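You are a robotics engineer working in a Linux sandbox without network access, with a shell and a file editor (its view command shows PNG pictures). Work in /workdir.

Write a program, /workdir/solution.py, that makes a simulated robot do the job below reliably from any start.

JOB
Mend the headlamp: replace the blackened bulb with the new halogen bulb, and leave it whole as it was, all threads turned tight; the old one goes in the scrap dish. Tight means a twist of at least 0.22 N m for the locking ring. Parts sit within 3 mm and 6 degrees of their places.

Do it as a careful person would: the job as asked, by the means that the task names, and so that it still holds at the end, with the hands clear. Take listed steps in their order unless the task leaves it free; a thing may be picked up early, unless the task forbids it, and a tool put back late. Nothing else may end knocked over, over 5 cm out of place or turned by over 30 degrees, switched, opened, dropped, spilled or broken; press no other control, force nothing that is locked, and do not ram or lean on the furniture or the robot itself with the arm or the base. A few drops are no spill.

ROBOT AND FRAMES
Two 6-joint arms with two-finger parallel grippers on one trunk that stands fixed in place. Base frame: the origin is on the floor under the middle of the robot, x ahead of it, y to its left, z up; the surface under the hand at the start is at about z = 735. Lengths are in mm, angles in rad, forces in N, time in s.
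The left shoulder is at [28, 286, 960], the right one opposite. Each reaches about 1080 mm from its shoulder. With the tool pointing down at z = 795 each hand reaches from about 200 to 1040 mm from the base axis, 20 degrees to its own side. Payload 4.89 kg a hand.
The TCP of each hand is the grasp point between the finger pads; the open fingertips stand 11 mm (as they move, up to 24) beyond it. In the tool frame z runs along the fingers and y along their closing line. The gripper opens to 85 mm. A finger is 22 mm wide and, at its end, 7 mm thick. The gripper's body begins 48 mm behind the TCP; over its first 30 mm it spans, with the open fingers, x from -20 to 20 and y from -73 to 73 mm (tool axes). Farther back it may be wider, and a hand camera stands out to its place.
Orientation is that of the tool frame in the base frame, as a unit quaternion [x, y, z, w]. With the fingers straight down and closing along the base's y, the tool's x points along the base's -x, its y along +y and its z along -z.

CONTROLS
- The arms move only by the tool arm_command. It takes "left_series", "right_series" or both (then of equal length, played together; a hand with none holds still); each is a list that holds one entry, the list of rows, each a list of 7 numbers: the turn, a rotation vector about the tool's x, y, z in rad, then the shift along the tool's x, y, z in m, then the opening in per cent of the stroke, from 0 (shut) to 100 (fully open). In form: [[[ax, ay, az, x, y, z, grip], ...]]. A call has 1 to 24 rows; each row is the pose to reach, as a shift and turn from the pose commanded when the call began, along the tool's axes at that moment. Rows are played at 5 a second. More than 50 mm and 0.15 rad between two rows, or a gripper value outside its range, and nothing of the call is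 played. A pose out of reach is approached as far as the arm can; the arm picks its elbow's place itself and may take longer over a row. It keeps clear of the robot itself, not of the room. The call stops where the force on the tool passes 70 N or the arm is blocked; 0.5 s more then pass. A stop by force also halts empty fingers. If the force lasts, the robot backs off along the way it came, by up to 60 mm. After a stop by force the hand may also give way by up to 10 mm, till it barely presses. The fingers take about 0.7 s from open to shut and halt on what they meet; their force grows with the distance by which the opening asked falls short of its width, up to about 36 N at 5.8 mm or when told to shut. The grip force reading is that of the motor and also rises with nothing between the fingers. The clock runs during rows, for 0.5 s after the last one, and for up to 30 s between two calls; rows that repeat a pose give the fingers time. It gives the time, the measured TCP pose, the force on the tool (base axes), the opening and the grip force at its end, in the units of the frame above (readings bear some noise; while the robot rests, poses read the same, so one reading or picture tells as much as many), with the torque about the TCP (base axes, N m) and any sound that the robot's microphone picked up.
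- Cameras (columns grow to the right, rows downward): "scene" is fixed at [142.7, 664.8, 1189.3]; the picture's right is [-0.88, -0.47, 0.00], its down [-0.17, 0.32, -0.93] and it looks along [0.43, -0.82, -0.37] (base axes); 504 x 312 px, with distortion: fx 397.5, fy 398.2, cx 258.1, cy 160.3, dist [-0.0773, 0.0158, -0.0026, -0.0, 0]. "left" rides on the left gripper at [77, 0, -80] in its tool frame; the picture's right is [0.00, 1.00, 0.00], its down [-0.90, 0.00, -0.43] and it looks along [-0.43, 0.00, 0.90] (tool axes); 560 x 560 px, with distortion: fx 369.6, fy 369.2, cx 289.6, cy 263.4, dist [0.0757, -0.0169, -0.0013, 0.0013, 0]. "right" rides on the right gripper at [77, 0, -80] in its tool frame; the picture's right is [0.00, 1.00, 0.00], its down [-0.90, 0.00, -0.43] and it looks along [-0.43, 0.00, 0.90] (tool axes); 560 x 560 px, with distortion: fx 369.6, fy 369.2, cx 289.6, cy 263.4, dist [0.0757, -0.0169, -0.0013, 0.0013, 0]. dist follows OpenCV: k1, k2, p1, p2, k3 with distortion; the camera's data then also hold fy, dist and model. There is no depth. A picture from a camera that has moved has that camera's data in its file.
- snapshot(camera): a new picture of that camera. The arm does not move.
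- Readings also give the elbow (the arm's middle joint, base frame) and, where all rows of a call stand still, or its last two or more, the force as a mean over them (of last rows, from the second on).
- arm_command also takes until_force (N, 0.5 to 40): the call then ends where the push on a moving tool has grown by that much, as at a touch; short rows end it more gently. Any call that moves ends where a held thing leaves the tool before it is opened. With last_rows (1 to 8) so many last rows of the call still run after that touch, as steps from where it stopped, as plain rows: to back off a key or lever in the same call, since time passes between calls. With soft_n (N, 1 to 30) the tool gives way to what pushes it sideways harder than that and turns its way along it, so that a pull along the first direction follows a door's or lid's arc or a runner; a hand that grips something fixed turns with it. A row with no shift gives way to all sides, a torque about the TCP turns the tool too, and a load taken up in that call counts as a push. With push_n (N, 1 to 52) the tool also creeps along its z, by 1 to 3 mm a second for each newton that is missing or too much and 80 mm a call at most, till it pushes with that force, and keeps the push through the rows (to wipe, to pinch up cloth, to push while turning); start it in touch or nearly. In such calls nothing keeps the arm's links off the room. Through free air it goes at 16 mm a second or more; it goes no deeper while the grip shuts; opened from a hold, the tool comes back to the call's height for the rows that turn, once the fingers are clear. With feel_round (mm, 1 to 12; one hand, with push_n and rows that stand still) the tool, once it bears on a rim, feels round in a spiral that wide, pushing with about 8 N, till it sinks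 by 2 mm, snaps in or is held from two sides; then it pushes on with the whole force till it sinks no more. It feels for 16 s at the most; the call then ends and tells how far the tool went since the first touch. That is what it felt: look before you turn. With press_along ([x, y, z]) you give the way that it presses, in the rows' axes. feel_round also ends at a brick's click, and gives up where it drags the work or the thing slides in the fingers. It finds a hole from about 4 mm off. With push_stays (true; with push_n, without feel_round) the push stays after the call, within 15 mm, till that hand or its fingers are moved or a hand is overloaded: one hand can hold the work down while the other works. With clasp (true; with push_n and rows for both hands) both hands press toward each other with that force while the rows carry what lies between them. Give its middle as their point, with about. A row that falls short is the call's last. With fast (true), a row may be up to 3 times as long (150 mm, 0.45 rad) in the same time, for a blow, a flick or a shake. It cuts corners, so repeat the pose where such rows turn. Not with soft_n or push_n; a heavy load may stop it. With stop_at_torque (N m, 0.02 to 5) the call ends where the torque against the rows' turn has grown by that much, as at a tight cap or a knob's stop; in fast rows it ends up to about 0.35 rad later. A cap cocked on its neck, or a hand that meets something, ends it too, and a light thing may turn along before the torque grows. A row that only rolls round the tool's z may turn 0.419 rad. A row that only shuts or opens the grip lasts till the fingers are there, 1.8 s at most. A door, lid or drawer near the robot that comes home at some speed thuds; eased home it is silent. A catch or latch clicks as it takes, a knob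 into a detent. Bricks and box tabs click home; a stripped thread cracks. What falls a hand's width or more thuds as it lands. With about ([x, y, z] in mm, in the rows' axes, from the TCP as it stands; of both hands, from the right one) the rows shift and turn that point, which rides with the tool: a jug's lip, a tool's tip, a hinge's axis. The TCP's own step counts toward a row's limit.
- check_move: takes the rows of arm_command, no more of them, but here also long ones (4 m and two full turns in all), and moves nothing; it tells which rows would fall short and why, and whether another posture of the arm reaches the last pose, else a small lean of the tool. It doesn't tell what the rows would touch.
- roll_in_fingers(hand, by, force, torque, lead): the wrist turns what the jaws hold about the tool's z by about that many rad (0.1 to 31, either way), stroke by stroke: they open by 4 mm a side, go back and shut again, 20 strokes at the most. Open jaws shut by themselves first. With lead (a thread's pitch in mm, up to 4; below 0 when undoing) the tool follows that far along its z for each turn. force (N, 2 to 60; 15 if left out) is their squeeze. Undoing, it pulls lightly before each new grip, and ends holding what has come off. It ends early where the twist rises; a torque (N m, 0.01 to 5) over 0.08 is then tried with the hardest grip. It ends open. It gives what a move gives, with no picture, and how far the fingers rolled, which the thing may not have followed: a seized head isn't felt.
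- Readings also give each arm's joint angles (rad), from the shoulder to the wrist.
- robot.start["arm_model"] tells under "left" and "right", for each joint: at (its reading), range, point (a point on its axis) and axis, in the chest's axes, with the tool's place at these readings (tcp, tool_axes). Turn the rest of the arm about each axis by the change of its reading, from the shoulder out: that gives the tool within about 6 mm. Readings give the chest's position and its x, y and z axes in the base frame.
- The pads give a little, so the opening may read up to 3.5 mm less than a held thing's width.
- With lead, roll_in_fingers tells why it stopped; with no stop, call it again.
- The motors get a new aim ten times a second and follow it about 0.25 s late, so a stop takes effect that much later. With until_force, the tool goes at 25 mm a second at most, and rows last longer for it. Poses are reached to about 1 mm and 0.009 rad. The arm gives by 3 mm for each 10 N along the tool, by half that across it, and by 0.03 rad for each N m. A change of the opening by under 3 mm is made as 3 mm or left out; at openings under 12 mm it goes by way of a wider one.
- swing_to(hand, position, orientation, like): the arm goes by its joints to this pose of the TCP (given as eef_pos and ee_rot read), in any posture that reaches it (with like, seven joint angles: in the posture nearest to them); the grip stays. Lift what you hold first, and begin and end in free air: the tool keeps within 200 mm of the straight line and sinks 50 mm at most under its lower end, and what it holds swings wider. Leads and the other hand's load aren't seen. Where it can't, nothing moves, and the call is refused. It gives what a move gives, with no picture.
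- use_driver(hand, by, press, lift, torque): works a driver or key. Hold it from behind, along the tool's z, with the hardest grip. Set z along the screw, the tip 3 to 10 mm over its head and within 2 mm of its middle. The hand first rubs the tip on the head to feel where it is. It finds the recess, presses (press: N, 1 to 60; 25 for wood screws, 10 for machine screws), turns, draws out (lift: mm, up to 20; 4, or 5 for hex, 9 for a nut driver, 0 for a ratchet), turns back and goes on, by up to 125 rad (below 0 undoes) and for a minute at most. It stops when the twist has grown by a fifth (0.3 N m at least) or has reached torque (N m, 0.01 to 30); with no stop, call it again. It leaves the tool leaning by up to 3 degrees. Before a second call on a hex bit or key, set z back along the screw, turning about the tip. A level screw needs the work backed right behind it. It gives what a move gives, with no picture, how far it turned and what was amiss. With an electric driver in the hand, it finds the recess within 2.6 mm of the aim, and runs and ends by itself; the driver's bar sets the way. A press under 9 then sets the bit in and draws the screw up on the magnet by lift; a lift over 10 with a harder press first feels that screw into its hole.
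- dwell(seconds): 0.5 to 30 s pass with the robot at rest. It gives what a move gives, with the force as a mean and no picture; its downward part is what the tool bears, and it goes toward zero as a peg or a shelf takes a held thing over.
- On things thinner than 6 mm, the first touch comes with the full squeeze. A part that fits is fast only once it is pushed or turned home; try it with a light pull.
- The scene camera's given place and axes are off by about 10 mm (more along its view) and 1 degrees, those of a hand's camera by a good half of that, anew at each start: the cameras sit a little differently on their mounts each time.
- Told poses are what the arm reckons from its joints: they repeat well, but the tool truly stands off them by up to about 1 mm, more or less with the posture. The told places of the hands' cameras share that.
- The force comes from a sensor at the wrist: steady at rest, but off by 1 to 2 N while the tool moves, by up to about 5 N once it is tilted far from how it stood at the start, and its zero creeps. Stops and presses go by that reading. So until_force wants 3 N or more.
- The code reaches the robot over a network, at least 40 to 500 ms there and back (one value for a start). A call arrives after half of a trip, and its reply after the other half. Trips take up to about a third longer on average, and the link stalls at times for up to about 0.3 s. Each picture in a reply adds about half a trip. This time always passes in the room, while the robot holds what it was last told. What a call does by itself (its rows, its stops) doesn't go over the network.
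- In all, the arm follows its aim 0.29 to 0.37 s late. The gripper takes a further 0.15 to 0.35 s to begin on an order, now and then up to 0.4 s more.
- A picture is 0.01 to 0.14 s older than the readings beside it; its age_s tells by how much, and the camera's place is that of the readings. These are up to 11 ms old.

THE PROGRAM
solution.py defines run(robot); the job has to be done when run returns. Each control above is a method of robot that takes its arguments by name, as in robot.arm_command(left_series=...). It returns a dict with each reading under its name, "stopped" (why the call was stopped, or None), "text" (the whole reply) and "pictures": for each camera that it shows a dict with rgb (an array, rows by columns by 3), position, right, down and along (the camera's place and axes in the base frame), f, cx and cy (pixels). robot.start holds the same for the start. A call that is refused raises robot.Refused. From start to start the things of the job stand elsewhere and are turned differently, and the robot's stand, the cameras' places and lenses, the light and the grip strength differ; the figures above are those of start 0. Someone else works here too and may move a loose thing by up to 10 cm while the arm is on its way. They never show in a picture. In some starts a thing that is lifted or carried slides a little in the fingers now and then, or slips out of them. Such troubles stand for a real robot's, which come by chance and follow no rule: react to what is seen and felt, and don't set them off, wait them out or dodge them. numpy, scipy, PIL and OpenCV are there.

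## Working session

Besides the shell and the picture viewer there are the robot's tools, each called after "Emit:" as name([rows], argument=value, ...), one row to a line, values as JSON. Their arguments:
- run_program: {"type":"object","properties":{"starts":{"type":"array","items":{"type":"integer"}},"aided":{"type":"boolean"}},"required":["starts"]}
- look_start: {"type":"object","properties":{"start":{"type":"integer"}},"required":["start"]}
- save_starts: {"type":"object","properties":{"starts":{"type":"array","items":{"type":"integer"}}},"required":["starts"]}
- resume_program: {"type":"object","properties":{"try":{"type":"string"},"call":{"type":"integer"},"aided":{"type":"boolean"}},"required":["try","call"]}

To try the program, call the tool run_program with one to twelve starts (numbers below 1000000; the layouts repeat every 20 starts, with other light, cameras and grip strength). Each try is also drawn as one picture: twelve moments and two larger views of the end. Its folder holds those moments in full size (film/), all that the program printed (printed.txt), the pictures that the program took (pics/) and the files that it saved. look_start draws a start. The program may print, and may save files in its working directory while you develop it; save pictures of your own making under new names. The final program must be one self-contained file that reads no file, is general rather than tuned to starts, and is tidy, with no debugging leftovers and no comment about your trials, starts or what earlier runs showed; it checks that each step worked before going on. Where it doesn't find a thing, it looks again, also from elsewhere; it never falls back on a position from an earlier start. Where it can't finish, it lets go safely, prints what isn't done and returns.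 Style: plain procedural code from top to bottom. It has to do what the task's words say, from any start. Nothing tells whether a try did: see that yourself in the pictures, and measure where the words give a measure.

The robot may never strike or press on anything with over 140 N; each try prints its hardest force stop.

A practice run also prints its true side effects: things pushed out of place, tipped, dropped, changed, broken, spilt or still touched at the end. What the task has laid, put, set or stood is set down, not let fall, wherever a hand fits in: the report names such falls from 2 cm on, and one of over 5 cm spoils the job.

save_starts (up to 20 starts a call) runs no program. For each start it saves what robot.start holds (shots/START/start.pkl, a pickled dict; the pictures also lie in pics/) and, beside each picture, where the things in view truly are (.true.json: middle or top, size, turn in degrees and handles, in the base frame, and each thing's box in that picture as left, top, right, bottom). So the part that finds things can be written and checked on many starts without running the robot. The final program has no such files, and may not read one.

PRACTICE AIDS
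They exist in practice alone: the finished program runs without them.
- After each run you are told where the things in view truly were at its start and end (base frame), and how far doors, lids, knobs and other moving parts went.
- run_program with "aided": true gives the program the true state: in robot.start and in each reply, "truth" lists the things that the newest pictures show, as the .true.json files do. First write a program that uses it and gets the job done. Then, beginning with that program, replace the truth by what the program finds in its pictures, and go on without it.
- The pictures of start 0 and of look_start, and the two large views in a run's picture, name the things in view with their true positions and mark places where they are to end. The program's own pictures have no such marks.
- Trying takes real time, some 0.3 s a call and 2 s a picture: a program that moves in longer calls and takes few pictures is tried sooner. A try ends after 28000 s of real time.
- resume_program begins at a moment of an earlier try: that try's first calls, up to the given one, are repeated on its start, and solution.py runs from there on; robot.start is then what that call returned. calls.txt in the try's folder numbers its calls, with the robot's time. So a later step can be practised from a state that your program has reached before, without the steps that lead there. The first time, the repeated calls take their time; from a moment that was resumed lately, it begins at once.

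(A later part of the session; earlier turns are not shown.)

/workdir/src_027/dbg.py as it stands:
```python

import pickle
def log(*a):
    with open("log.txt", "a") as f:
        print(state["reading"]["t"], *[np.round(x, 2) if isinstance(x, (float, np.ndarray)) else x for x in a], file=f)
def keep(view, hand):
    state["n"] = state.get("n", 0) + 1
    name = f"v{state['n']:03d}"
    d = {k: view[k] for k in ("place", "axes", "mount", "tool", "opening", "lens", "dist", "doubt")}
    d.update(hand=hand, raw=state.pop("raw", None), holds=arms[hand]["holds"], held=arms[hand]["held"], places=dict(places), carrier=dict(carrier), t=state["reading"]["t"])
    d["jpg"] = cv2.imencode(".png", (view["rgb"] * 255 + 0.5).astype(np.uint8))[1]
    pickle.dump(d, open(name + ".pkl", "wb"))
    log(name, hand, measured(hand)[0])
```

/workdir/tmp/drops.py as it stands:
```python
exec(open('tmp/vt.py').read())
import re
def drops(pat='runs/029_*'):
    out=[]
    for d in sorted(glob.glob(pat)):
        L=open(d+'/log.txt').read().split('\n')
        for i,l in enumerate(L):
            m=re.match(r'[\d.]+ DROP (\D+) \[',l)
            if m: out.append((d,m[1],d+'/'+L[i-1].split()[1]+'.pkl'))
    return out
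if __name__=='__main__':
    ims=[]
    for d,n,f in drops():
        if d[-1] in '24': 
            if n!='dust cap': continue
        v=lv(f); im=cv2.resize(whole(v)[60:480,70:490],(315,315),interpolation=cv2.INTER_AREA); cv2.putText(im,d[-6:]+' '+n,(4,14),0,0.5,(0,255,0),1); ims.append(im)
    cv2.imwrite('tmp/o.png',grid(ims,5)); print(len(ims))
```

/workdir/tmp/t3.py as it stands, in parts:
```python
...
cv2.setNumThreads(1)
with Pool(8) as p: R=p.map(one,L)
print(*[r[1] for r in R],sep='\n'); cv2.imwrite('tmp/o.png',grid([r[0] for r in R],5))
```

View /workdir/tmp/o.png

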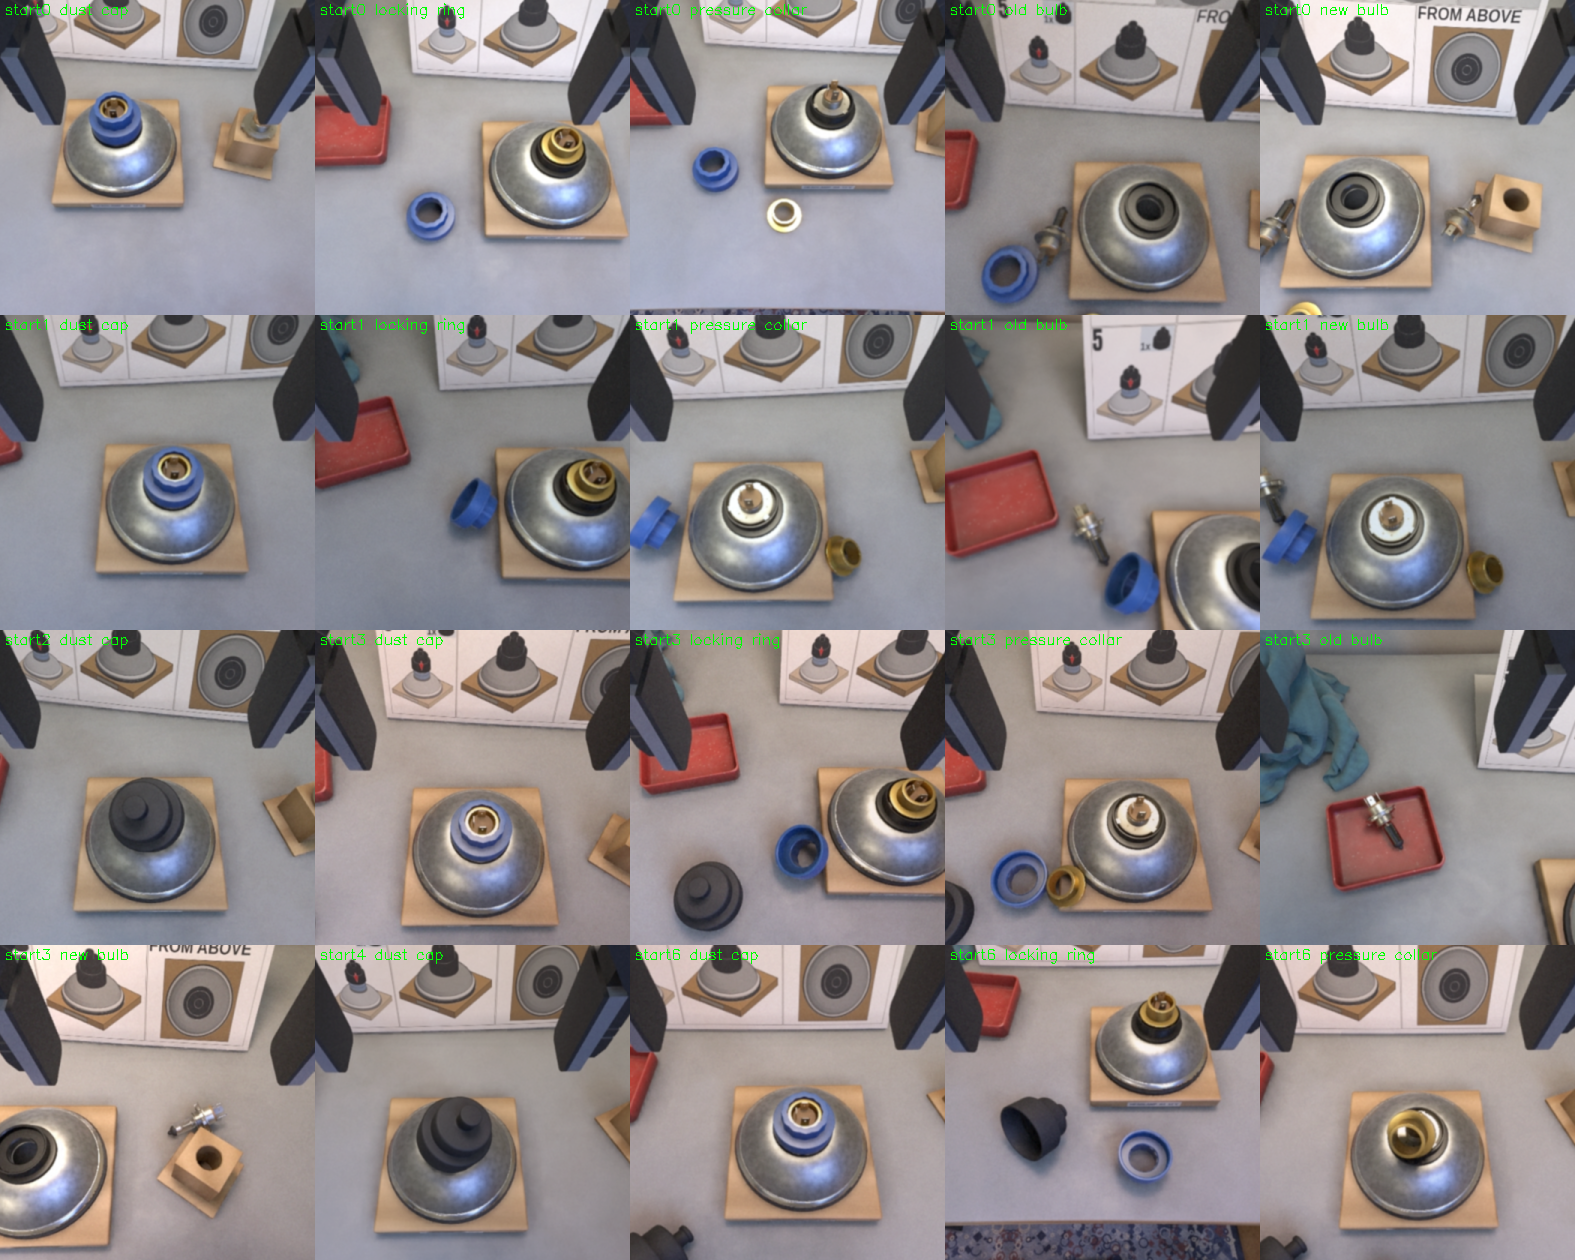

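```bash
cd /workdir && sed -i 's/^with Pool(8) as p: R=p.map(one,L)/R=[one(a) for a in L]/' tmp/t3.py && sed -i "s/cv2.imwrite('tmp\/o.png',grid(\[r\[0\] for r in R\],5))/cv2.imwrite('tmp\/o.png',cv2.resize(grid([r[0] for r in R],5),None,fx=.8,fy=.8,interpolation=cv2.INTER_AREA))/" tmp/t3.py && rm tmp/o.png && OMP_NUM_THREADS=1 python3 tmp/t3.py | tr '\n' ';'
```

```text
0 cap st0.24 f0.54 l117 z2 n6 2.2s;0 ring st0.93 f0.95 l1 z-4 n2 1.3s;0 collar st0.78 f0.79 l1 z-6 n6 2.0s;0 bulb st0.54 f0.85 l20 z43 n6 2.1s;0 bulb st0.50 f0.98 l177 z0 n6 2.2s;1 cap st0.00 f0.54 l20 z56 n0 0.6s;1 ring st0.22 f0.76 l115 z-5 n6 3.1s;1 collar st0.34 f0.75 l37 z-3 n6 2.2s;1 bulb st0.24 f0.54 l21 z41 n6 2.1s;1 bulb st0.36 f0.84 l6 z27 n6 2.1s;2 cap st0.00 f0.88 l19 z66 n0 0.6s;3 cap st0.93 f0.95 l1 z-0 n4 1.7s;3 ring st0.46 f0.66 l20 z68 n4 2.3s;3 collar st0.63 f0.84 l71 z0 n3 1.4s;3 bulb st0.23 f0.88 l115 z5 n6 2.3s;3 bulb st0.53 f0.68 l21 z42 n6 2.2s;4 cap st0.03 f0.87 l19 z65 n1 1.0s;6 cap st0.16 f0.61 l22 z64 n5 2.1s;6 ring st0.59 f0.74 l26 z-5 n6 2.4s;6 collar st0.00 f0.68 l23 z78 n0 0.5s;
```

View /workdir/tmp/o.png

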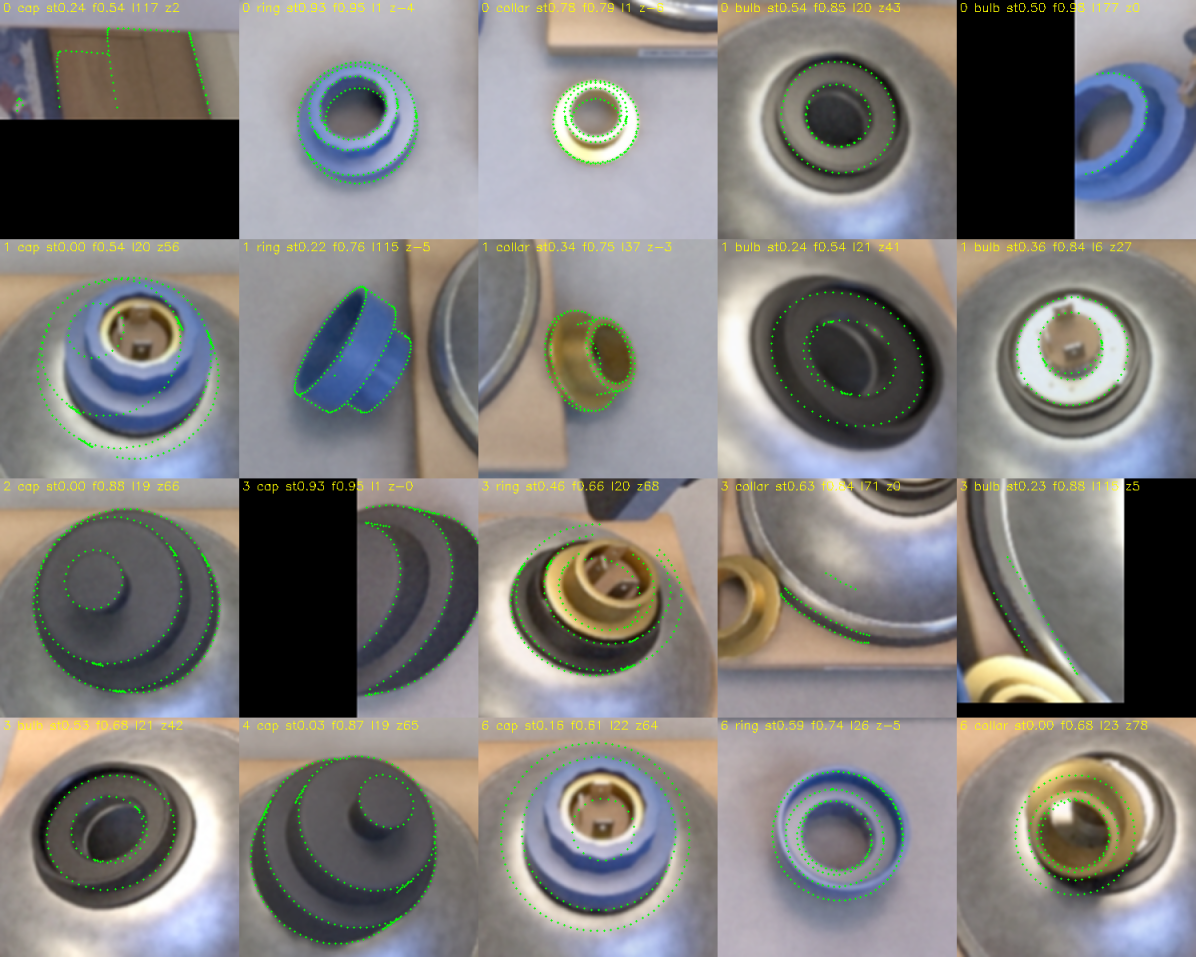

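```bash
cd /workdir; ls; cat build.py; wc -l src/*.py src_027/*.py; cat src/a_head.py
```

```text
build.py
dev
pics
runs
shots
solution.py
src
src_020
src_027
start0
tmp
import sys,re
s=''.join(open(f'/workdir/src/{n}.py').read() for n in ('a_head','b_vision','c_motion','d_job'))
if 'final' in sys.argv:
    s='\n'.join(l for l in s.split('\n') if not re.match(r'\s*(log|keep)\(',l))
else: s+=open('/workdir/src/dbg.py').read()
open('/workdir/solution.py','w').write(s); compile(s,'solution.py','exec'); print(len(s.split('\n')),'lines')
  149 src/a_head.py
  266 src/b_vision.py
  274 src/c_motion.py
  336 src/d_job.py
   13 src/dbg.py
  140 src_027/a_head.py
  239 src_027/b_vision.py
  277 src_027/c_motion.py
  334 src_027/d_job.py
   13 src_027/dbg.py
 2041 total
"""Replace the blackened bulb of a headlamp with the new halogen bulb.

The right hand takes off the dust cap, the locking ring and the pressure collar, the left hand lays
the old bulb in the scrap dish, and the right hand fits the new bulb and puts the parts back.
Things are found by their colour and measured by fitting their outlines to the hand cameras' pictures.
Lengths are in mm. A pose is a pair (position, rotation matrix) in the base frame.
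"""
import cv2
import numpy as np
from scipy.spatial.transform import Rotation

TABLE = 735.0
EYE = np.eye(3)
UP = np.array([0.0, 0.0, 1.0])
DOWN = np.diag([-1.0, 1.0, -1.0])
SIDE = {"left": 1, "right": -1}
SEEN, SURE = 0.57, 0.7
MOUNT_SLACK = [6, 6, 8, 0.012, 0.012, 0.012]
CELL = 4.0
GRID = np.stack(np.meshgrid(np.arange(140, 960, CELL), np.arange(-760, 760, CELL), [TABLE], indexing="ij"), -1)[:, :, 0]


# ---------------------------------------------------------------- geometry

def turn(vector):
    return Rotation.from_rotvec(vector).as_matrix()


def yaw(angle):
    return turn([0, 0, angle])


def pitch(angle):
    return turn([0, angle, 0])


def unit(v):
    return v / np.maximum(np.linalg.norm(v, axis=-1, keepdims=True), 1e-9)


def wrap(angle, period=2 * np.pi):
    return (angle + period / 2) % period - period / 2


def heading(v):
    return np.arctan2(v[1], v[0])


def apart(a, b):
    """Level distance between two points."""
    return np.hypot(a[0] - b[0], a[1] - b[1])


def lean(rot):
    """Angle between a thing's axis and the vertical."""
    return np.arccos(np.clip(rot[2, 2], -1, 1))


def align(a, b):
    """The smallest rotation that takes direction a to direction b."""
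    axis = np.cross(a, b)
    if np.linalg.norm(axis) < 1e-6:
        return EYE if a @ b > 0 else pitch(np.pi)
    return turn(unit(axis) * np.arctan2(np.linalg.norm(axis), a @ b))


def fingertip(opening):
    """How far the fingertips stand beyond the TCP."""
    return np.sqrt(57.05 ** 2 - (opening / 2 - 5) ** 2) - 32.0


def rectangle(half_x, half_y, z):
    corners = [(-half_x, -half_y, z), (half_x, -half_y, z), (half_x, half_y, z), (-half_x, half_y, z)]
    return [(corners[i], corners[i - 1]) for i in range(4)]


def blade(a, b):
    return [((*a, 66), (*a, 79.2)), ((*b, 66), (*b, 79.2)), ((*a, 80.2), (*b, 80.2))]


def stack(*parts):
    """One shape made of several, each given with the height of its foot."""
    whole = dict(rims=[], lines=[], tubes=[], hidden=[], boxes=[])
    for shape, dz in parts:
        whole["rims"] += [(r, z + dz) for r, z in shape.get("rims", [])]
        whole["lines"] += [[(x, y, z + dz) for x, y, z in line] for line in shape.get("lines", [])]
        for key in ("tubes", "hidden", "boxes"):
            whole[key] += [(*solid[:-2], solid[-2] + dz, solid[-1] + dz) for solid in shape.get(key, [])]
    return whole


def hull(thing, pose):
    """Points all round a part."""
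    a = np.linspace(0, 2 * np.pi, 24, endpoint=False)
    points = [np.stack([r * np.cos(a), r * np.sin(a), z + 0 * a], 1) for r, z in thing["profile"]]
    return np.concatenate(points) @ pose[1].T + pose[0]


def underside(points):
    """The point under the middle of a body, level with its lowest point."""
    low, high = points.min(0), points.max(0)
    return np.r_[(low + high)[:2] / 2, low[2]]


# ---------------------------------------------------------------- the things of the job
# A shape stands on z = 0. Its edges are rims (radius, z), lines and the flanks of its tubes; tubes and
# hidden tubes (bore, radius, z0, z1) and boxes (x, y, half x, half y, z0, z1) hide what lies behind them.

UNIT = dict(lines=rectangle(85, 85, 19.3), boxes=[(0, 0, 85, 85, 0, 19.3)],
            rims=[(78.3, 21.5), (78.3, 26.8), (31.8, 71), (26.8, 83.5), (24, 83.5)],
            hidden=[(0, 78.3, 21.5, 26.8), (0, 76, 24, 34), (0, 70, 30, 43), (0, 60, 40, 53), (0, 48, 50, 61),
                    (0, 36, 58, 67), (13, 31.8, 66, 71), (13, 25, 60, 76), (24, 26.8, 71, 83.5)])
CAP = dict(rims=[(35.6, 1), (35.45, 28.4), (26.65, 48.2), (9.95, 66.9)],
           tubes=[(0, 35.6, 1, 28.4), (0, 26.9, 28.4, 48.2)], hidden=[(0, 8.3, 46, 66.6)])
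RING = dict(rims=[(30.85, -0.5), (30.6, 17), (22, 32.7), (16.6, 32.6), (16.85, 13.9)],
            tubes=[(26.8, 30.85, -0.5, 17), (16.6, 22, 17, 32.6)], hidden=[(17, 30, 13.9, 17.5)])
COLLAR = dict(rims=[(22.7, -0.5), (23.1, 3.4), (16.25, 18.6), (13.3, 18.7), (13.3, 0.8)],
              tubes=[(13.3, 23.1, -0.5, 3.4), (13.3, 16.25, 3.4, 18.6)])
BULB = dict(rims=[(7.3, 9.6), (21.9, 54.2), (11.95, 53.7), (11.9, 65.5)],
            tubes=[(0, 7.3, 9.6, 38), (0, 11.9, 53.7, 64)],
            hidden=[(0, 12, 38, 50), (0, 19, 46, 53), (0, 21.9, 52.5, 54.2), (0, 11.9, 60, 65.5)],
            boxes=[(8.4, 0, 0.8, 3.9, 65.5, 80.2), (-8.4, 0, 0.8, 3.9, 65.5, 80.2), (0, 8.6, 3.9, 0.8, 65.5, 80.2)])
BLADES = blade((8.4, -3.9), (8.4, 3.9)) + blade((-8.4, -3.9), (-8.4, 3.9)) + blade((-3.9, 8.6), (3.9, 8.6))
KEYED_BULB = dict(BULB, lines=BLADES)
BLOCK = dict(lines=rectangle(40, 40, 3.6) + rectangle(27.05, 27.05, 57.5),
             boxes=[(0, 0, 40, 40, 0, 3.6), (0, 0, 27.05, 27.05, 0, 57.5)])
DISH = dict(lines=rectangle(55, 65, 24.5) + rectangle(49, 59, 4),
            boxes=[(x, y, 3 if x else 55, 3 if y else 65, 0, 24) for x, y in ((52, 0), (-52, 0), (0, 62), (0, -62))])
BULB_IN_BLOCK = 9.7

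# patch: its colour, the height of that and its inner and outer radius. period: the turn after which it looks the same.
# seat: height of the foot on the headlamp. hold: height of the TCP over the foot. width: between the pads.
# profile: the corners (radius, z) of a part's outer form.
A_BULB = dict(shape=BULB, patch=("busy", 18, 0, 24), radius=45, height=80.2, seat=28, hold=80, width=23.4,
              profile=[(1, 0), (7.3, 7), (22.5, 52), (22.5, 55), (11.9, 65.5), (9.5, 80.2)])
THINGS = {
    "headlamp": dict(shape=UNIT, patch=("wood", 20, 80, 105), period=np.pi / 2, radius=115, height=84),
    "bulb block": dict(shape=BLOCK, patch=("wood", 25, 0, 42), period=np.pi / 2, radius=57, height=90),
    "scrap dish": dict(shape=DISH, patch=("red", 15, 25, 62), period=np.pi, radius=85, height=26),
    "dust cap": dict(shape=CAP, patch=("black", 25, 0, 34), radius=35.5, height=66.6, seat=66, hold=75, width=19.5,
                     profile=[(35.5, 0), (35.5, 27.8), (26.2, 48.2), (9.9, 66.6)]),
    "locking ring": dict(shape=RING, patch=("blue", 16, 15, 31), radius=31, height=32.6, seat=72, hold=42, width=44.8,
                         profile=[(30.75, 0), (30.75, 16.4), (22.4, 32.6)]),
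    "pressure collar": dict(shape=COLLAR, patch=("brass", 6, 10, 23), radius=23, height=18.7, seat=82, hold=29, width=32.3,
                            profile=[(23.1, 0), (23.1, 3.4), (16.25, 18.7)]),
    "old bulb": A_BULB,
    "new bulb": A_BULB,
}
```

```bash
cd /workdir; cat src/b_vision.py
```

```text
# ---------------------------------------------------------------- seeing

def make_view(picture, mount, tool, opening):
    """A picture with its camera; mount is the camera's offset (shift, turn) from its told place.

    Till the mount has been measured, heights in the picture are in doubt.
    """
    u, _, vt = np.linalg.svd(np.array([picture["right"], picture["down"], picture["along"]], float).T)
    rgb = cv2.GaussianBlur(picture["rgb"].astype(np.float32) / 255, (0, 0), 0.8)
    return dict(place=np.array(picture["position"], float), axes=u @ vt, mount=mount, tool=tool, opening=opening,
                lens=(picture["f"], picture["fy"], picture["cx"], picture["cy"]), dist=np.array(picture["dist"], float),
                doubt=0 if mount.any() else 15, others=[], rgb=rgb, image=np.sqrt(rgb), covered=np.zeros(rgb.shape[:2], np.uint8))


def camera(view, change=0.0):
    mount = view["mount"] + change
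    return view["place"] + view["axes"] @ mount[:3], view["axes"] @ turn(mount[3:])


def project(view, points, change=0.0):
    place, axes = camera(view, change)
    q = (points - place) @ axes
    depth = np.maximum(q[..., 2], 1.0)
    x, y = np.clip(q[..., 0] / depth, -1.2, 1.2), np.clip(q[..., 1] / depth, -1.2, 1.2)
    r = x * x + y * y
    k1, k2, p1, p2, k3 = view["dist"]
    fx, fy, cx, cy = view["lens"]
    return np.stack([fx * (x * k + 2 * p1 * x * y + p2 * (r + 2 * x * x)) + cx,
                     fy * (y * k + p1 * (r + 2 * y * y) + 2 * p2 * x * y) + cy], -1)


def sample(image, uv):
    grid = uv.reshape(-1, uv.shape[-2], 2).astype(np.float32)
    return cv2.remap(image, grid, None, cv2.INTER_LINEAR, borderMode=cv2.BORDER_REPLICATE).reshape(*uv.shape[:-1], -1)


def in_sight(view, points):
    """Which points lie in the picture, hidden neither by the fingers nor by what they hold."""
    tcp, axes = view["tool"]
    eye, p = (camera(view)[0] - tcp) @ axes, (points - tcp) @ axes
    half, tip = view["opening"] / 2, fingertip(view["opening"])
    uv = project(view, points)
    size = np.array(view["covered"].shape[::-1])
    seen = ((uv > 3) & (uv < size - 4)).all(-1)
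    u, v = np.moveaxis(np.clip(uv, 0, size - 1).astype(int), -1, 0)
    seen &= view["covered"][v, u] == 0
    for x in (13.0, 6.0, 0.0, -6.0, -13.0):
        s = (x - eye[0]) / np.minimum(p[..., 0] - eye[0], -1e-6)
        y, z = abs(eye[1] + s * (p[..., 1] - eye[1])), eye[2] + s * (p[..., 2] - eye[2])
        back = half + 10 + 0.6 * np.clip(tip - 8 - z, 0, 70)
        seen &= ~((s < 1.03) & (z < tip + 2) & (y < back) & ((y > half - 1.5) | (z < tip - 52)))
    return seen


def inside(shape, p, margin=0.4):
    r, z = np.hypot(p[..., 0], p[..., 1]), p[..., 2]
    hit = np.zeros(r.shape, bool)
    for bore, radius, z0, z1 in shape.get("tubes", []) + shape.get("hidden", []):
        hit |= (r < radius - margin) & (r >= bore + margin * (bore > 0)) & (z > z0 + margin) & (z < z1 - margin)
    for x, y, dx, dy, z0, z1 in shape.get("boxes", []):
        hit |= (abs(p[..., 0] - x) < dx - margin) & (abs(p[..., 1] - y) < dy - margin) & (z > z0 + margin) & (z < z1 - margin)
    return hit


def hides(shape, points, eye):
    """Which points a shape hides from an eye, all in the shape's frame."""
    rays = points[:, None] + unit(eye - points)[:, None] * np.geomspace(0.8, 170, 48)[:, None]
    return inside(shape, rays).any(1)


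def outline(shape, eye):
    """Points and directions along the edges of a shape that an eye sees, in the shape's frame."""
    points, ways = [], []
    for r, z in shape.get("rims", []):
        a = np.linspace(0, 2 * np.pi, int(np.clip(2.5 * r, 24, 90)), endpoint=False)
        points.append(np.stack([r * np.cos(a), r * np.sin(a), z + 0 * a], 1))
        ways.append(np.stack([-np.sin(a), np.cos(a), 0 * a], 1))
    lines, far = list(shape.get("lines", [])), np.hypot(eye[0], eye[1])
    for _, r, z0, z1 in shape.get("tubes", []):
        if far > r and z1 - z0 > 4:
            for a in heading(eye) + np.array([-1, 1]) * np.arccos(r / far):
                lines.append([(r * np.cos(a), r * np.sin(a), z) for z in (z0, z1)])
    for a, b in np.array(lines, float).reshape(-1, 2, 3):
        count = int(np.clip(np.linalg.norm(b - a) / 2.2, 2, 24))
        points.append(a + np.linspace(0.12, 0.88, count)[:, None] * (b - a))
        ways.append(np.tile(unit(b - a), (count, 1)))
    points, ways = np.concatenate(points), np.concatenate(ways)
    seen = ~hides(shape, points, eye)
    return points[seen], ways[seen]


def edges_in_view(view, shape, pose):
    """The shape's edge points that show in the picture: base frame, pixels, and normals in the picture."""
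    (pos, rot), eye = pose, camera(view)[0]
    points, ways = outline(shape, (eye - pos) @ rot)
    points, ways = points @ rot.T + pos, ways @ rot.T
    seen = in_sight(view, points)
    for other, (foot, axes), radius in view["others"]:
        if apart(foot, pos) < radius + 40:
            seen &= ~hides(other, (points - foot) @ axes, (eye - foot) @ axes)
    points, ways = points[seen], ways[seen]
    uv = project(view, points)
    along = unit(project(view, points + 0.5 * ways) - uv)
    return points, uv, np.stack([-along[:, 1], along[:, 0]], 1)


def nearest_edges(view, uv, normal, reach):
    """For each point, the way along its normal to an edge of the picture, and how clear that edge is."""
    d = np.arange(-reach - 1, reach + 1.01, 0.5)
    profile = sample(view["image"], uv[:, None] + d[:, None] * normal[:, None])
    slope, d = np.linalg.norm(profile[:, 2:] - profile[:, :-2], axis=2), d[1:-1]
    peak = (slope[:, 1:-1] >= slope[:, 2:]) & (slope[:, 1:-1] > slope[:, :-2])
    merit = peak * np.minimum(slope[:, 1:-1], 0.1) * np.exp(-(d[1:-1] / reach) ** 2)
    i, j = np.arange(len(uv)), merit.argmax(1) + 1
    a, b, c = slope[i, j - 1], slope[i, j], slope[i, j + 1]
    shift = d[j] + np.clip(0.25 * (a - c) / np.minimum(a - 2 * b + c, -1e-6), -0.5, 0.5)
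    return shift, np.where(merit.max(1) > 0, np.clip((b - 0.012) / 0.05, 0, 1), 0)


def edge_maps(view):
    """The picture's edge strength for each of twelve directions of the normal."""
    if "edges" not in view:
        gx, gy = cv2.Sobel(view["image"], cv2.CV_32F, 1, 0) / 8, cv2.Sobel(view["image"], cv2.CV_32F, 0, 1) / 8
        xx, yy, xy = (gx * gx).sum(2), (gy * gy).sum(2), (gx * gy).sum(2)
        a = (np.arange(12) * np.pi / 6).astype(np.float32)[:, None, None]
        across = np.sqrt(2.5 * np.maximum((xx - yy) * np.cos(a) + 2 * xy * np.sin(a) - 0.6 * (xx + yy), 0))
        view["edges"] = np.clip((across - 0.008) / 0.04, 0, 1)
    return view["edges"]


def directions(normal):
    return np.round(np.arctan2(normal[:, 1], normal[:, 0]) / np.pi * 12).astype(int) % 12


def best_shift(view, uv, normal, span):
    """The shift in pixels, up to span, that puts most of the points on edges."""
    maps = edge_maps(view)
    total = np.zeros((2 * span + 1, 2 * span + 1), np.float32)
    for k, (u, v) in zip(directions(normal), np.round(uv).astype(int)):
        u0, u1 = max(u - span, 0), min(u + span + 1, maps.shape[2])
        v0, v1 = max(v - span, 0), min(v + span + 1, maps.shape[1])
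        total[v0 - v + span:v1 - v + span, u0 - u + span:u1 - u + span] += maps[k, v0:v1, u0:u1]
    total = cv2.GaussianBlur(total, (0, 0), 1.0)
    v, u = np.unravel_index(total.argmax(), total.shape)
    return np.array([u - span, v - span], float)


def match(view, shape, pose):
    """The share of the shape's outline that the picture bears out, from 0 to 1."""
    _, uv, normal = edges_in_view(view, shape, pose)
    if len(uv) < max(20, 0.25 * len(outline(shape, (camera(view)[0] - pose[0]) @ pose[1])[0])):
        return 0.0
    shift, clear = nearest_edges(view, uv, normal, 3)
    u, v = np.round(uv + shift[:, None] * normal).astype(int).T
    return float(np.mean(np.minimum(2 * edge_maps(view)[directions(normal), v, u], 1) * (clear > 0) / (1 + (shift / 1.5) ** 4)))


def fit(views, shape, pose, slack, reaches, axes=EYE, pivot=0.0, mount_slack=None):
    """Move a shape till its outline lies on the pictures' edges; gives its pose and the poorest match.

    slack is how freely it may shift along and turn about the axes, round the point at height pivot.
    Edges are sought within each of the reaches (pixels) in turn. With mount_slack the camera is fitted too.
    """
    slack = np.r_[slack, np.zeros(6) if mount_slack is None else mount_slack]
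    free, moved = np.flatnonzero(slack), np.zeros(12)
    pos, rot = np.array(pose[0], float), pose[1]
    for reach in reaches:
        middle = pos + pivot * rot[:, 2]
        normal_matrix, pull = np.eye(len(free)), -moved[free] / slack[free]
        for view in views:
            points, uv, normal = edges_in_view(view, shape, (pos, rot))
            if len(uv) < 20:
                continue
            if reach > 10:
                jump = best_shift(view, uv, normal, reach)
                shift, weight = nearest_edges(view, uv + jump, normal, 4)
                shift, weight = shift + normal @ jump, weight / (1 + (shift / 3) ** 2) ** 2
            else:
                shift, weight = nearest_edges(view, uv, normal, reach)
                weight = weight / (1 + (2 * shift / reach) ** 2) ** 2
            columns = []
            for step in 1e-3 * np.diag(slack)[free]:
                tried = points + axes @ step[:3] + np.cross(axes @ step[3:6], points - middle)
                columns.append(1e3 * ((project(view, tried, step[6:]) - uv) * normal).sum(1))
            weighted = np.array(columns) * 0.3 * weight
            normal_matrix += weighted @ np.array(columns).T
            pull += weighted @ shift
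        step = np.zeros(12)
        step[free] = np.linalg.solve(normal_matrix, pull) * slack[free]
        moved += step
        rot = turn(axes @ step[3:6]) @ rot
        pos = middle + axes @ step[:3] - pivot * rot[:, 2]
        for view in views:
            view["mount"] = view["mount"] + step[6:]
    return (pos, rot), min(match(view, shape, (pos, rot)) for view in views)


def colour_masks(view):
    """Which pixels have each of the things' colours, judged against the grey of the table."""
    if "colours" not in view:
        logs = np.log(view["rgb"] + 0.02)
        plain = (np.ptp(logs, axis=2) < 0.25) & (logs[..., 1] > -1.2)
        r, g, b = np.moveaxis(logs - np.median(logs[plain] if plain.any() else logs.reshape(-1, 3), 0), 2, 0)
        warm, sunny, bright = r - g, g - b, np.maximum(np.maximum(r, g), b)
        busy = edge_maps(view).max(0) > 0.25
        view["colours"] = dict(red=(warm > 0.3) & (sunny < 0.5 * warm),
                               wood=(warm > 0.08) & (sunny > 0.12) & (warm > 0.4 * sunny) & (warm < 1.6 * sunny),
                               brass=(sunny > 0.2) & (warm < 0.55 * sunny) & (bright > -0.4),
                               blue=(b - r > 0.25) & (b - g > 0.18), black=bright < -0.6, busy=busy,
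                               bare=(abs(warm) < 0.12) & (abs(sunny) < 0.14) & (abs(bright) < 0.5) & ~busy)
    return view["colours"]


def colour_map(view, colour, height=0.0):
    """Where over the table's grid the picture shows a colour at a given height."""
    points = GRID + height * UP
    mask = colour_masks(view)[colour].astype(np.float32)
    return sample(mask, project(view, points))[..., 0] * in_sight(view, points)


def sightings(view, patch, region):
    """Places within a region of the table where the picture shows such a patch, the likeliest first."""
    colour, height, inner, outer = patch
    steps = np.arange(-int((outer + 30) / CELL), int((outer + 30) / CELL) + 1) * CELL
    r = np.hypot(*np.meshgrid(steps, steps))
    on, off = (r >= inner) & (r <= outer), ((r > outer + 15) & (r < outer + 30)) | (r < inner - 25)
    score = cv2.filter2D(colour_map(view, colour, height), -1, on / on.sum() - off / off.sum()) * region
    spots = []
    while len(spots) < 6 and score.max() > 0.15:
        spots.append(GRID[np.unravel_index(score.argmax(), score.shape)])
        score[np.linalg.norm(GRID - spots[-1], axis=2) < outer] = 0
    return spots


def leanings(*angles):
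    """Rotations that lean an upright thing by each of the angles, to all sides."""
    return [yaw(way) @ pitch(angle) for angle in angles for way in np.radians(np.arange(0, 360, 30 if angle % np.pi else 360))]


def standing(view, thing, shape, spots):
    """The best pose of a thing that stands on the table at one of the spots, and its match."""
    best, period = (None, 0.0), thing.get("period", 0.0)
    slack = [30, 30, view["doubt"], 0, 0, 0.2 if period else 0]
    for spot in spots:
        for angle in np.arange(-period / 2, period / 2 - 0.01, np.pi / 12) if period else [0.0]:
            found = fit([view], shape, (spot, yaw(angle)), slack, [20, 6, 4, 3])
            if found[1] > best[1] and apart(found[0][0], spot) < 35:
                best = found
    return best


def fit_loose(view, thing, pose):
    """Fit a part that may lean any way and lie at any height."""
    return fit([view], thing["shape"], pose, [6, 6, 6, 0.2, 0.2, 0.2], [14, 8, 6, 4, 4, 3, 2], pivot=thing["height"] / 2)


def fallen(view, thing, spots, seats):
    """The best pose of a part that lies any way at one of the spots or sits askew on a seat, and its match."""
    tries = [(spot - underside(hull(thing, (0, rot))), rot) for spot in spots for rot in leanings(0, 0.6, 1.3, 2.0, np.pi)]
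    tries += [(seat + 6 * UP + (UP - rot[:, 2]) * thing["hold"] / 2, rot) for seat in seats for rot in leanings(0, 0.35)]
    rough = [fit([view], thing["shape"], pose, [30, 30, 0, 0, 0, 0.1], [24, 5], pivot=thing["height"] / 2) for pose in tries]
    rough.sort(key=lambda found: -found[1])
    fine = [fit_loose(view, thing, pose) for pose, _ in rough[:16]]
    return max([(None, 0.0)] + [f for f in fine if hull(thing, f[0])[:, 2].min() > TABLE - 6], key=lambda found: found[1])
```

```bash
cd /workdir; cat src/c_motion.py; cat src/dbg.py
```

```text
# ---------------------------------------------------------------- what is known while the job runs

state = {}      # the robot, its last reading, the sounds heard, the map of bare table
arms = {}       # per hand: commanded pose, grip, camera mount, the part held and its pose in the tool frame
places = {}     # last known pose of each thing
carrier = {}    # for a part that sits in its seat: the thing that carries it


def begin(robot):
    for memory in (state, arms, places, carrier):
        memory.clear()
    state.update(robot=robot, reading=robot.start, heard="", bare=np.zeros(GRID.shape[:2], bool), bulb_turn=None)
    for hand in SIDE:
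        arms[hand] = dict(aim=measured(hand), trust=1, grip=100.0, mount=np.zeros(6), holds=None, held=None)
    carrier.update({name: "headlamp" for name in ("old bulb", "pressure collar", "locking ring", "dust cap")})
    carrier["new bulb"] = "bulb block"


def require(condition, trouble):
    if not condition:
        raise RuntimeError(trouble)


def measured(hand):
    reading = state["reading"]
    return np.array(reading[hand + "_eef_pos"], float), Rotation.from_quat(reading[hand + "_ee_rot"]).as_matrix()


def opening(hand):
    return state["reading"][hand + "_opening"]


def seat_height(name, base):
    return BULB_IN_BLOCK if base == "bulb block" else THINGS[name]["seat"]


def parts_on(base):
    return [name for name in carrier if carrier[name] == base]


def full_shape(name, without=None):
    """A thing together with the parts that it carries."""
    return stack((THINGS[name]["shape"], 0), *[({**THINGS[part]["shape"], "lines": []}, seat_height(part, name))
                                               for part in parts_on(name) if part != without])


def hull(name, pose):
    """Points all round a part."""
    a = np.linspace(0, 2 * np.pi, 24, endpoint=False)
    points = [np.stack([r * np.cos(a), r * np.sin(a), z + 0 * a], 1) for r, z in THINGS[name]["profile"]]
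    return np.concatenate(points) @ pose[1].T + pose[0]


def held_pose(hand, tool=None):
    (pos, rot), (offset, twist) = tool or measured(hand), arms[hand]["held"]
    return pos + rot @ offset, rot @ twist


def note_hold(hand, pose):
    pos, rot = measured(hand)
    arms[hand]["held"] = rot.T @ (pose[0] - pos), rot.T @ pose[1]


def tool_for(hand, pose):
    """The pose of the tool that brings the held part to a given pose."""
    offset, twist = arms[hand]["held"]
    rot = pose[1] @ twist.T
    return pose[0] - rot @ offset, rot


# ---------------------------------------------------------------- moving

def take_reading(hand, reply, disturbed):
    """Keep a reply; after a stop or a press the hand's commanded pose is taken from the reading."""
    state["reading"] = reply
    state["heard"] += " " + str(reply.get("heard") or "")
    if disturbed:
        arms[hand].update(aim=measured(hand), trust=0)


def check_hold(hand):
    name = arms[hand]["holds"]
    if name and opening(hand) < 5:
        places[name] = held_pose(hand)
        arms[hand]["holds"] = None
        raise RuntimeError(f"the {name} slipped out of the fingers")


def rows_to(hand, pos, rot, step):
    start, axes = arms[hand]["aim"]
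    shift, twist = axes.T @ (pos - start), Rotation.from_matrix(axes.T @ rot).as_rotvec()
    count = max(1, int(np.ceil(max(np.linalg.norm(shift) / step, np.linalg.norm(twist) / 0.14))))
    return [[*map(float, np.r_[twist, shift / 1000] * i / count), arms[hand]["grip"]] for i in range(1, count + 1)]


def move(hand, pos=None, rot=None, gap=None, step=40.0, rest=0, **options):
    """Go straight to a pose, with the fingers gap mm apart; gives why it was stopped, or None."""
    arm = arms[hand]
    pos, rot = arm["aim"][0] if pos is None else np.array(pos, float), arm["aim"][1] if rot is None else rot
    if gap is not None:
        arm["grip"] = float(np.clip(gap / 0.85, 0, 100))
    while True:
        rows = rows_to(hand, pos, rot, step)
        last = len(rows) + rest <= 24
        rows = rows + rows[-1:] * rest if last else rows[:min(len(rows) - 1, 24)]
        reply = state["robot"].arm_command(**{hand + "_series": [rows]}, **options)
        start, axes = arm["aim"]
        arm["aim"] = start + axes @ np.array(rows[-1][3:6]) * 1000, axes @ turn(rows[-1][:3])
        take_reading(hand, reply, reply["stopped"] or "push_n" in options)
        check_hold(hand)
        if last or reply["stopped"]:
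            return reply["stopped"]


def fly(hand, pos=None, rot=None, gap=None):
    """A move through free air, where the reading also corrects the record of the commanded pose."""
    arm = arms[hand]
    for _ in range(2):
        require(not move(hand, pos, rot, gap, rest=1), f"the {hand} hand was stopped on its way")
        (pos, rot), (now_pos, now_rot) = arm["aim"], measured(hand)
        shift, twist = now_pos - pos, Rotation.from_matrix(now_rot @ rot.T).as_rotvec()
        short = max(np.linalg.norm(shift), 100 * np.linalg.norm(twist))
        arm["trust"] = 1 if short > 2.5 else min(arm["trust"] + 1, 3)
        arm["aim"] = pos + shift / arm["trust"], turn(twist / arm["trust"]) @ rot
        if short < 4:
            return
        log("fly", hand, short, pos, now_pos, state["reading"][hand + "_joint angles"])
    require(short < 15, f"the {hand} hand did not get where it was sent")


def within_reach(hand, *poses):
    """Whether the arm can go through these poses in turn."""
    start, axes = arms[hand]["aim"]
    rows = [[*map(float, np.r_[Rotation.from_matrix(axes.T @ rot).as_rotvec(), axes.T @ (pos - start) / 1000]),
             arms[hand]["grip"]] for pos, rot in poses]
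    return "fall short" not in state["robot"].check_move(**{hand + "_series": [rows]})["text"]


def clear_height(hand, rot):
    """The height of the TCP at which the hand and its load pass over all the things."""
    top = max([THINGS["bulb block"]["height"]] + [THINGS[n]["seat"] + THINGS[n]["height"] for n in parts_on("headlamp")])
    name = arms[hand]["holds"]
    hangs = -hull(name, held_pose(hand, (np.zeros(3), rot)))[:, 2].min() if name else 0
    return TABLE + top + 14 + max(hangs, 30)


def rise(hand):
    pos, rot = arms[hand]["aim"]
    if pos[2] < clear_height(hand, rot) - 2:
        fly(hand, [pos[0], pos[1], clear_height(hand, rot)])


def travel(hand, pos, rot, gap=None):
    """Go up and over the things to above a place, and no lower than that place."""
    rise(hand)
    axes = arms[hand]["aim"][1]
    roll = SIDE[hand] * state["reading"][hand + "_joint angles"][6]
    twist = Rotation.from_matrix(axes.T @ rot).as_rotvec()[2]
    if abs(roll - twist) > np.pi:
        fly(hand, rot=axes @ yaw(roll))
    fly(hand, [pos[0], pos[1], max(pos[2], clear_height(hand, rot))], rot, gap)


def stand_aside(hand):
    rise(hand)
    pos = arms[hand]["aim"][0]
    travel(hand, [min(pos[0], 480), pos[1], max(pos[2], 1040)], DOWN, 85)
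    travel(hand, [400, 460 * SIDE[hand], 1100], DOWN)


# ---------------------------------------------------------------- finding things

def look(hand):
    """Take a picture with a hand's camera, and measure in it how a held part sits in the fingers."""
    arm = arms[hand]
    view = make_view(state["robot"].snapshot(camera=hand)["pictures"][hand], arm["mount"], measured(hand), opening(hand))
    name = arm["holds"]
    if name:
        shape, pivot, axes = THINGS[name]["shape"], THINGS[name]["hold"] - 18, view["tool"][1]
        pose, spin = held_pose(hand), 0.03 if shape is BULB else 0
        best = fit([view], shape, pose, [2, 0.4, 0, 0.002, 0.004, spin], [12, 5, 3, 2], axes, pivot)
        for tip in (0.0, -0.15, 0.15, -0.3, 0.3):
            middle, rot = pose[0] + pivot * pose[1][:, 2], turn(tip * axes[:, 1]) @ pose[1]
            slid = fit([view], shape, (middle - pivot * rot[:, 2], rot), [8, 0.4, 8, 0.02, 0.15, 3 * spin],
                       [36, 12, 6, 4, 3, 2], axes, pivot)
            if slid[1] > best[1] + (0.06 if slid[0][0][2] < pose[0][2] else 0.14):
                best = slid
            if best[1] > 0.62:
                break
        log("in hand", name, best[1], axes.T @ (best[0][0] + pivot * best[0][1][:, 2] - view["tool"][0]), np.degrees(axes.T @ best[0][1][:, 2])[:2])
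        if best[1] > 0.4:
            note_hold(hand, best[0])
        cover = cv2.convexHull(project(view, hull(name, held_pose(hand))).astype(np.int32))
        cv2.fillConvexPoly(view["covered"], cover, 1)
        view["covered"] = cv2.dilate(view["covered"], np.ones((9, 9), np.uint8))
    keep(view, hand)
    return view


def bulb_turn(view, shape, pose):
    """Turn a bulb's pose about its axis till the three blades fit the picture."""
    blades = {**bulk(shape), "lines": BULB["lines"]}
    tries = [fit([view], shape, (pose[0], pose[1] @ yaw(angle)), [0.2, 0.2, 0, 0, 0, 0.08], [4, 2], pose[1])[0]
             for angle in np.radians(np.arange(0, 360, 8))]
    return max(tries, key=lambda tried: match(view, blades, tried))


def track(view, name):
    """Measure a thing anew at or near its last known place; tells whether the picture shows it."""
    thing, base = THINGS[name], carrier.get(name)
    if base:
        if not track(view, base):
            return False
        height = seat_height(name, base)
        shape = stack((thing["shape"], 0), (bulk(full_shape(base, without=name)), -height))
        pose, score = fit([view], {**shape, "lines": []}, (places[base][0] + height * UP, EYE), [1, 1, 0.4, 0.005, 0.005, 0], [5, 3, 2])
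        if thing["shape"] is BULB and score > SEEN:
            pose = bulb_turn(view, shape, pose)
    else:
        shape, (pos, rot) = full_shape(name), places[name]
        pose, score = fit([view], shape, ([pos[0], pos[1], TABLE], yaw(heading(rot[:, 0]))),
                          [20, 20, view["doubt"], 0, 0, 0.1 if "period" in thing else 0], [24, 8, 5, 3, 2])
        if score < SURE and "patch" in thing:
            elsewhere = detect(view, thing, shape)
            if elsewhere[1] > score + 0.05 and apart(elsewhere[0][0], pos) < 160:
                pose, score = elsewhere
    log("track", name, score, pose[0], np.degrees(heading(pose[1][:, 0])))
    if score > SEEN:
        places[name] = pose
    return score > SEEN


def search(hand, name):
    """Look for a thing from one high place after another; what is seen must show again from above it."""
    side = SIDE[hand]
    lookouts = [(400, 130 * side), (400, -130 * side), (400, 380 * side), (520, 0), (300, 0), (520, 300 * side)]
    if name in places:
        lookouts.sort(key=lambda spot: apart(spot, places[name][0] - [100, 0, 0]))
    for x, y in lookouts:
        travel(hand, [x, y, 1150], DOWN)
        view = look(hand)
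        state["bare"] |= colour_map(view, "bare") > 0.5
        pose, score = detect(view, THINGS[name], full_shape(name))
        log("search", name, score, pose and pose[0])
        if score > SEEN and pose[0][0] < 820:
            travel(hand, [np.clip(pose[0][0] - 30, 300, 700), pose[0][1], 1050], DOWN)
            places[name] = pose
            if track(look(hand), name) and apart(places[name][0], pose[0]) < 25:
                return
            del places[name]
    raise RuntimeError(f"the {name} is nowhere to be seen")


def calibrate(hand):
    """Find how a hand's camera really sits, from views of the headlamp with the wrist turned."""
    if "headlamp" not in places:
        search(hand, "headlamp")
    shape, views, score = full_shape("headlamp"), [], 0.0
    pose = np.r_[places["headlamp"][0][:2], TABLE], places["headlamp"][1]
    for dx, dy, z, angle in ((-40, 0, 300, 0), (0, 70, 240, 0), (0, 0, 190, 1.6), (0, 0, 180, 0), (0, 0, 190, -1.6)):
        travel(hand, pose[0] + [dx, dy, z], yaw(angle) @ DOWN, 85)
        views.append({**look(hand), "mount": views[-1]["mount"] if views else arms[hand]["mount"]})
        pose, score = fit(views, shape, pose, [10, 10, 0, 0, 0, 0.05], [30, 14, 8, 5], mount_slack=MOUNT_SLACK)
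        if score < 0.45:
            break
    pose, score = fit(views, shape, pose, [10, 10, 0, 0, 0, 0.05], [4, 3, 2, 2], mount_slack=MOUNT_SLACK)
    log("calibrate", hand, score, pose[0], np.degrees(heading(pose[1][:, 0])), views[0]["mount"] * [1, 1, 1, 1e3, 1e3, 1e3])
    if score < SEEN:
        del places["headlamp"]
        raise RuntimeError(f"the {hand} camera's pictures of the headlamp do not agree")
    places["headlamp"] = pose
    arms[hand]["mount"] = views[0]["mount"]


import pickle
def log(*a):
    with open("log.txt", "a") as f:
        print(state["reading"]["t"], *[np.round(x, 2) if isinstance(x, (float, np.ndarray)) else x for x in a], file=f)
def keep(view, hand):
    state["n"] = state.get("n", 0) + 1
    name = f"v{state['n']:03d}"
    d = {k: view[k] for k in ("place", "axes", "mount", "tool", "opening", "lens", "dist", "doubt")}
    d.update(hand=hand, raw=state.pop("raw", None), holds=arms[hand]["holds"], held=arms[hand]["held"], places=dict(places), carrier=dict(carrier), t=state["reading"]["t"])
    d["jpg"] = cv2.imencode(".png", (view["rgb"] * 255 + 0.5).astype(np.uint8))[1]
    pickle.dump(d, open(name + ".pkl", "wb"))
    log(name, hand, measured(hand)[0])
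```

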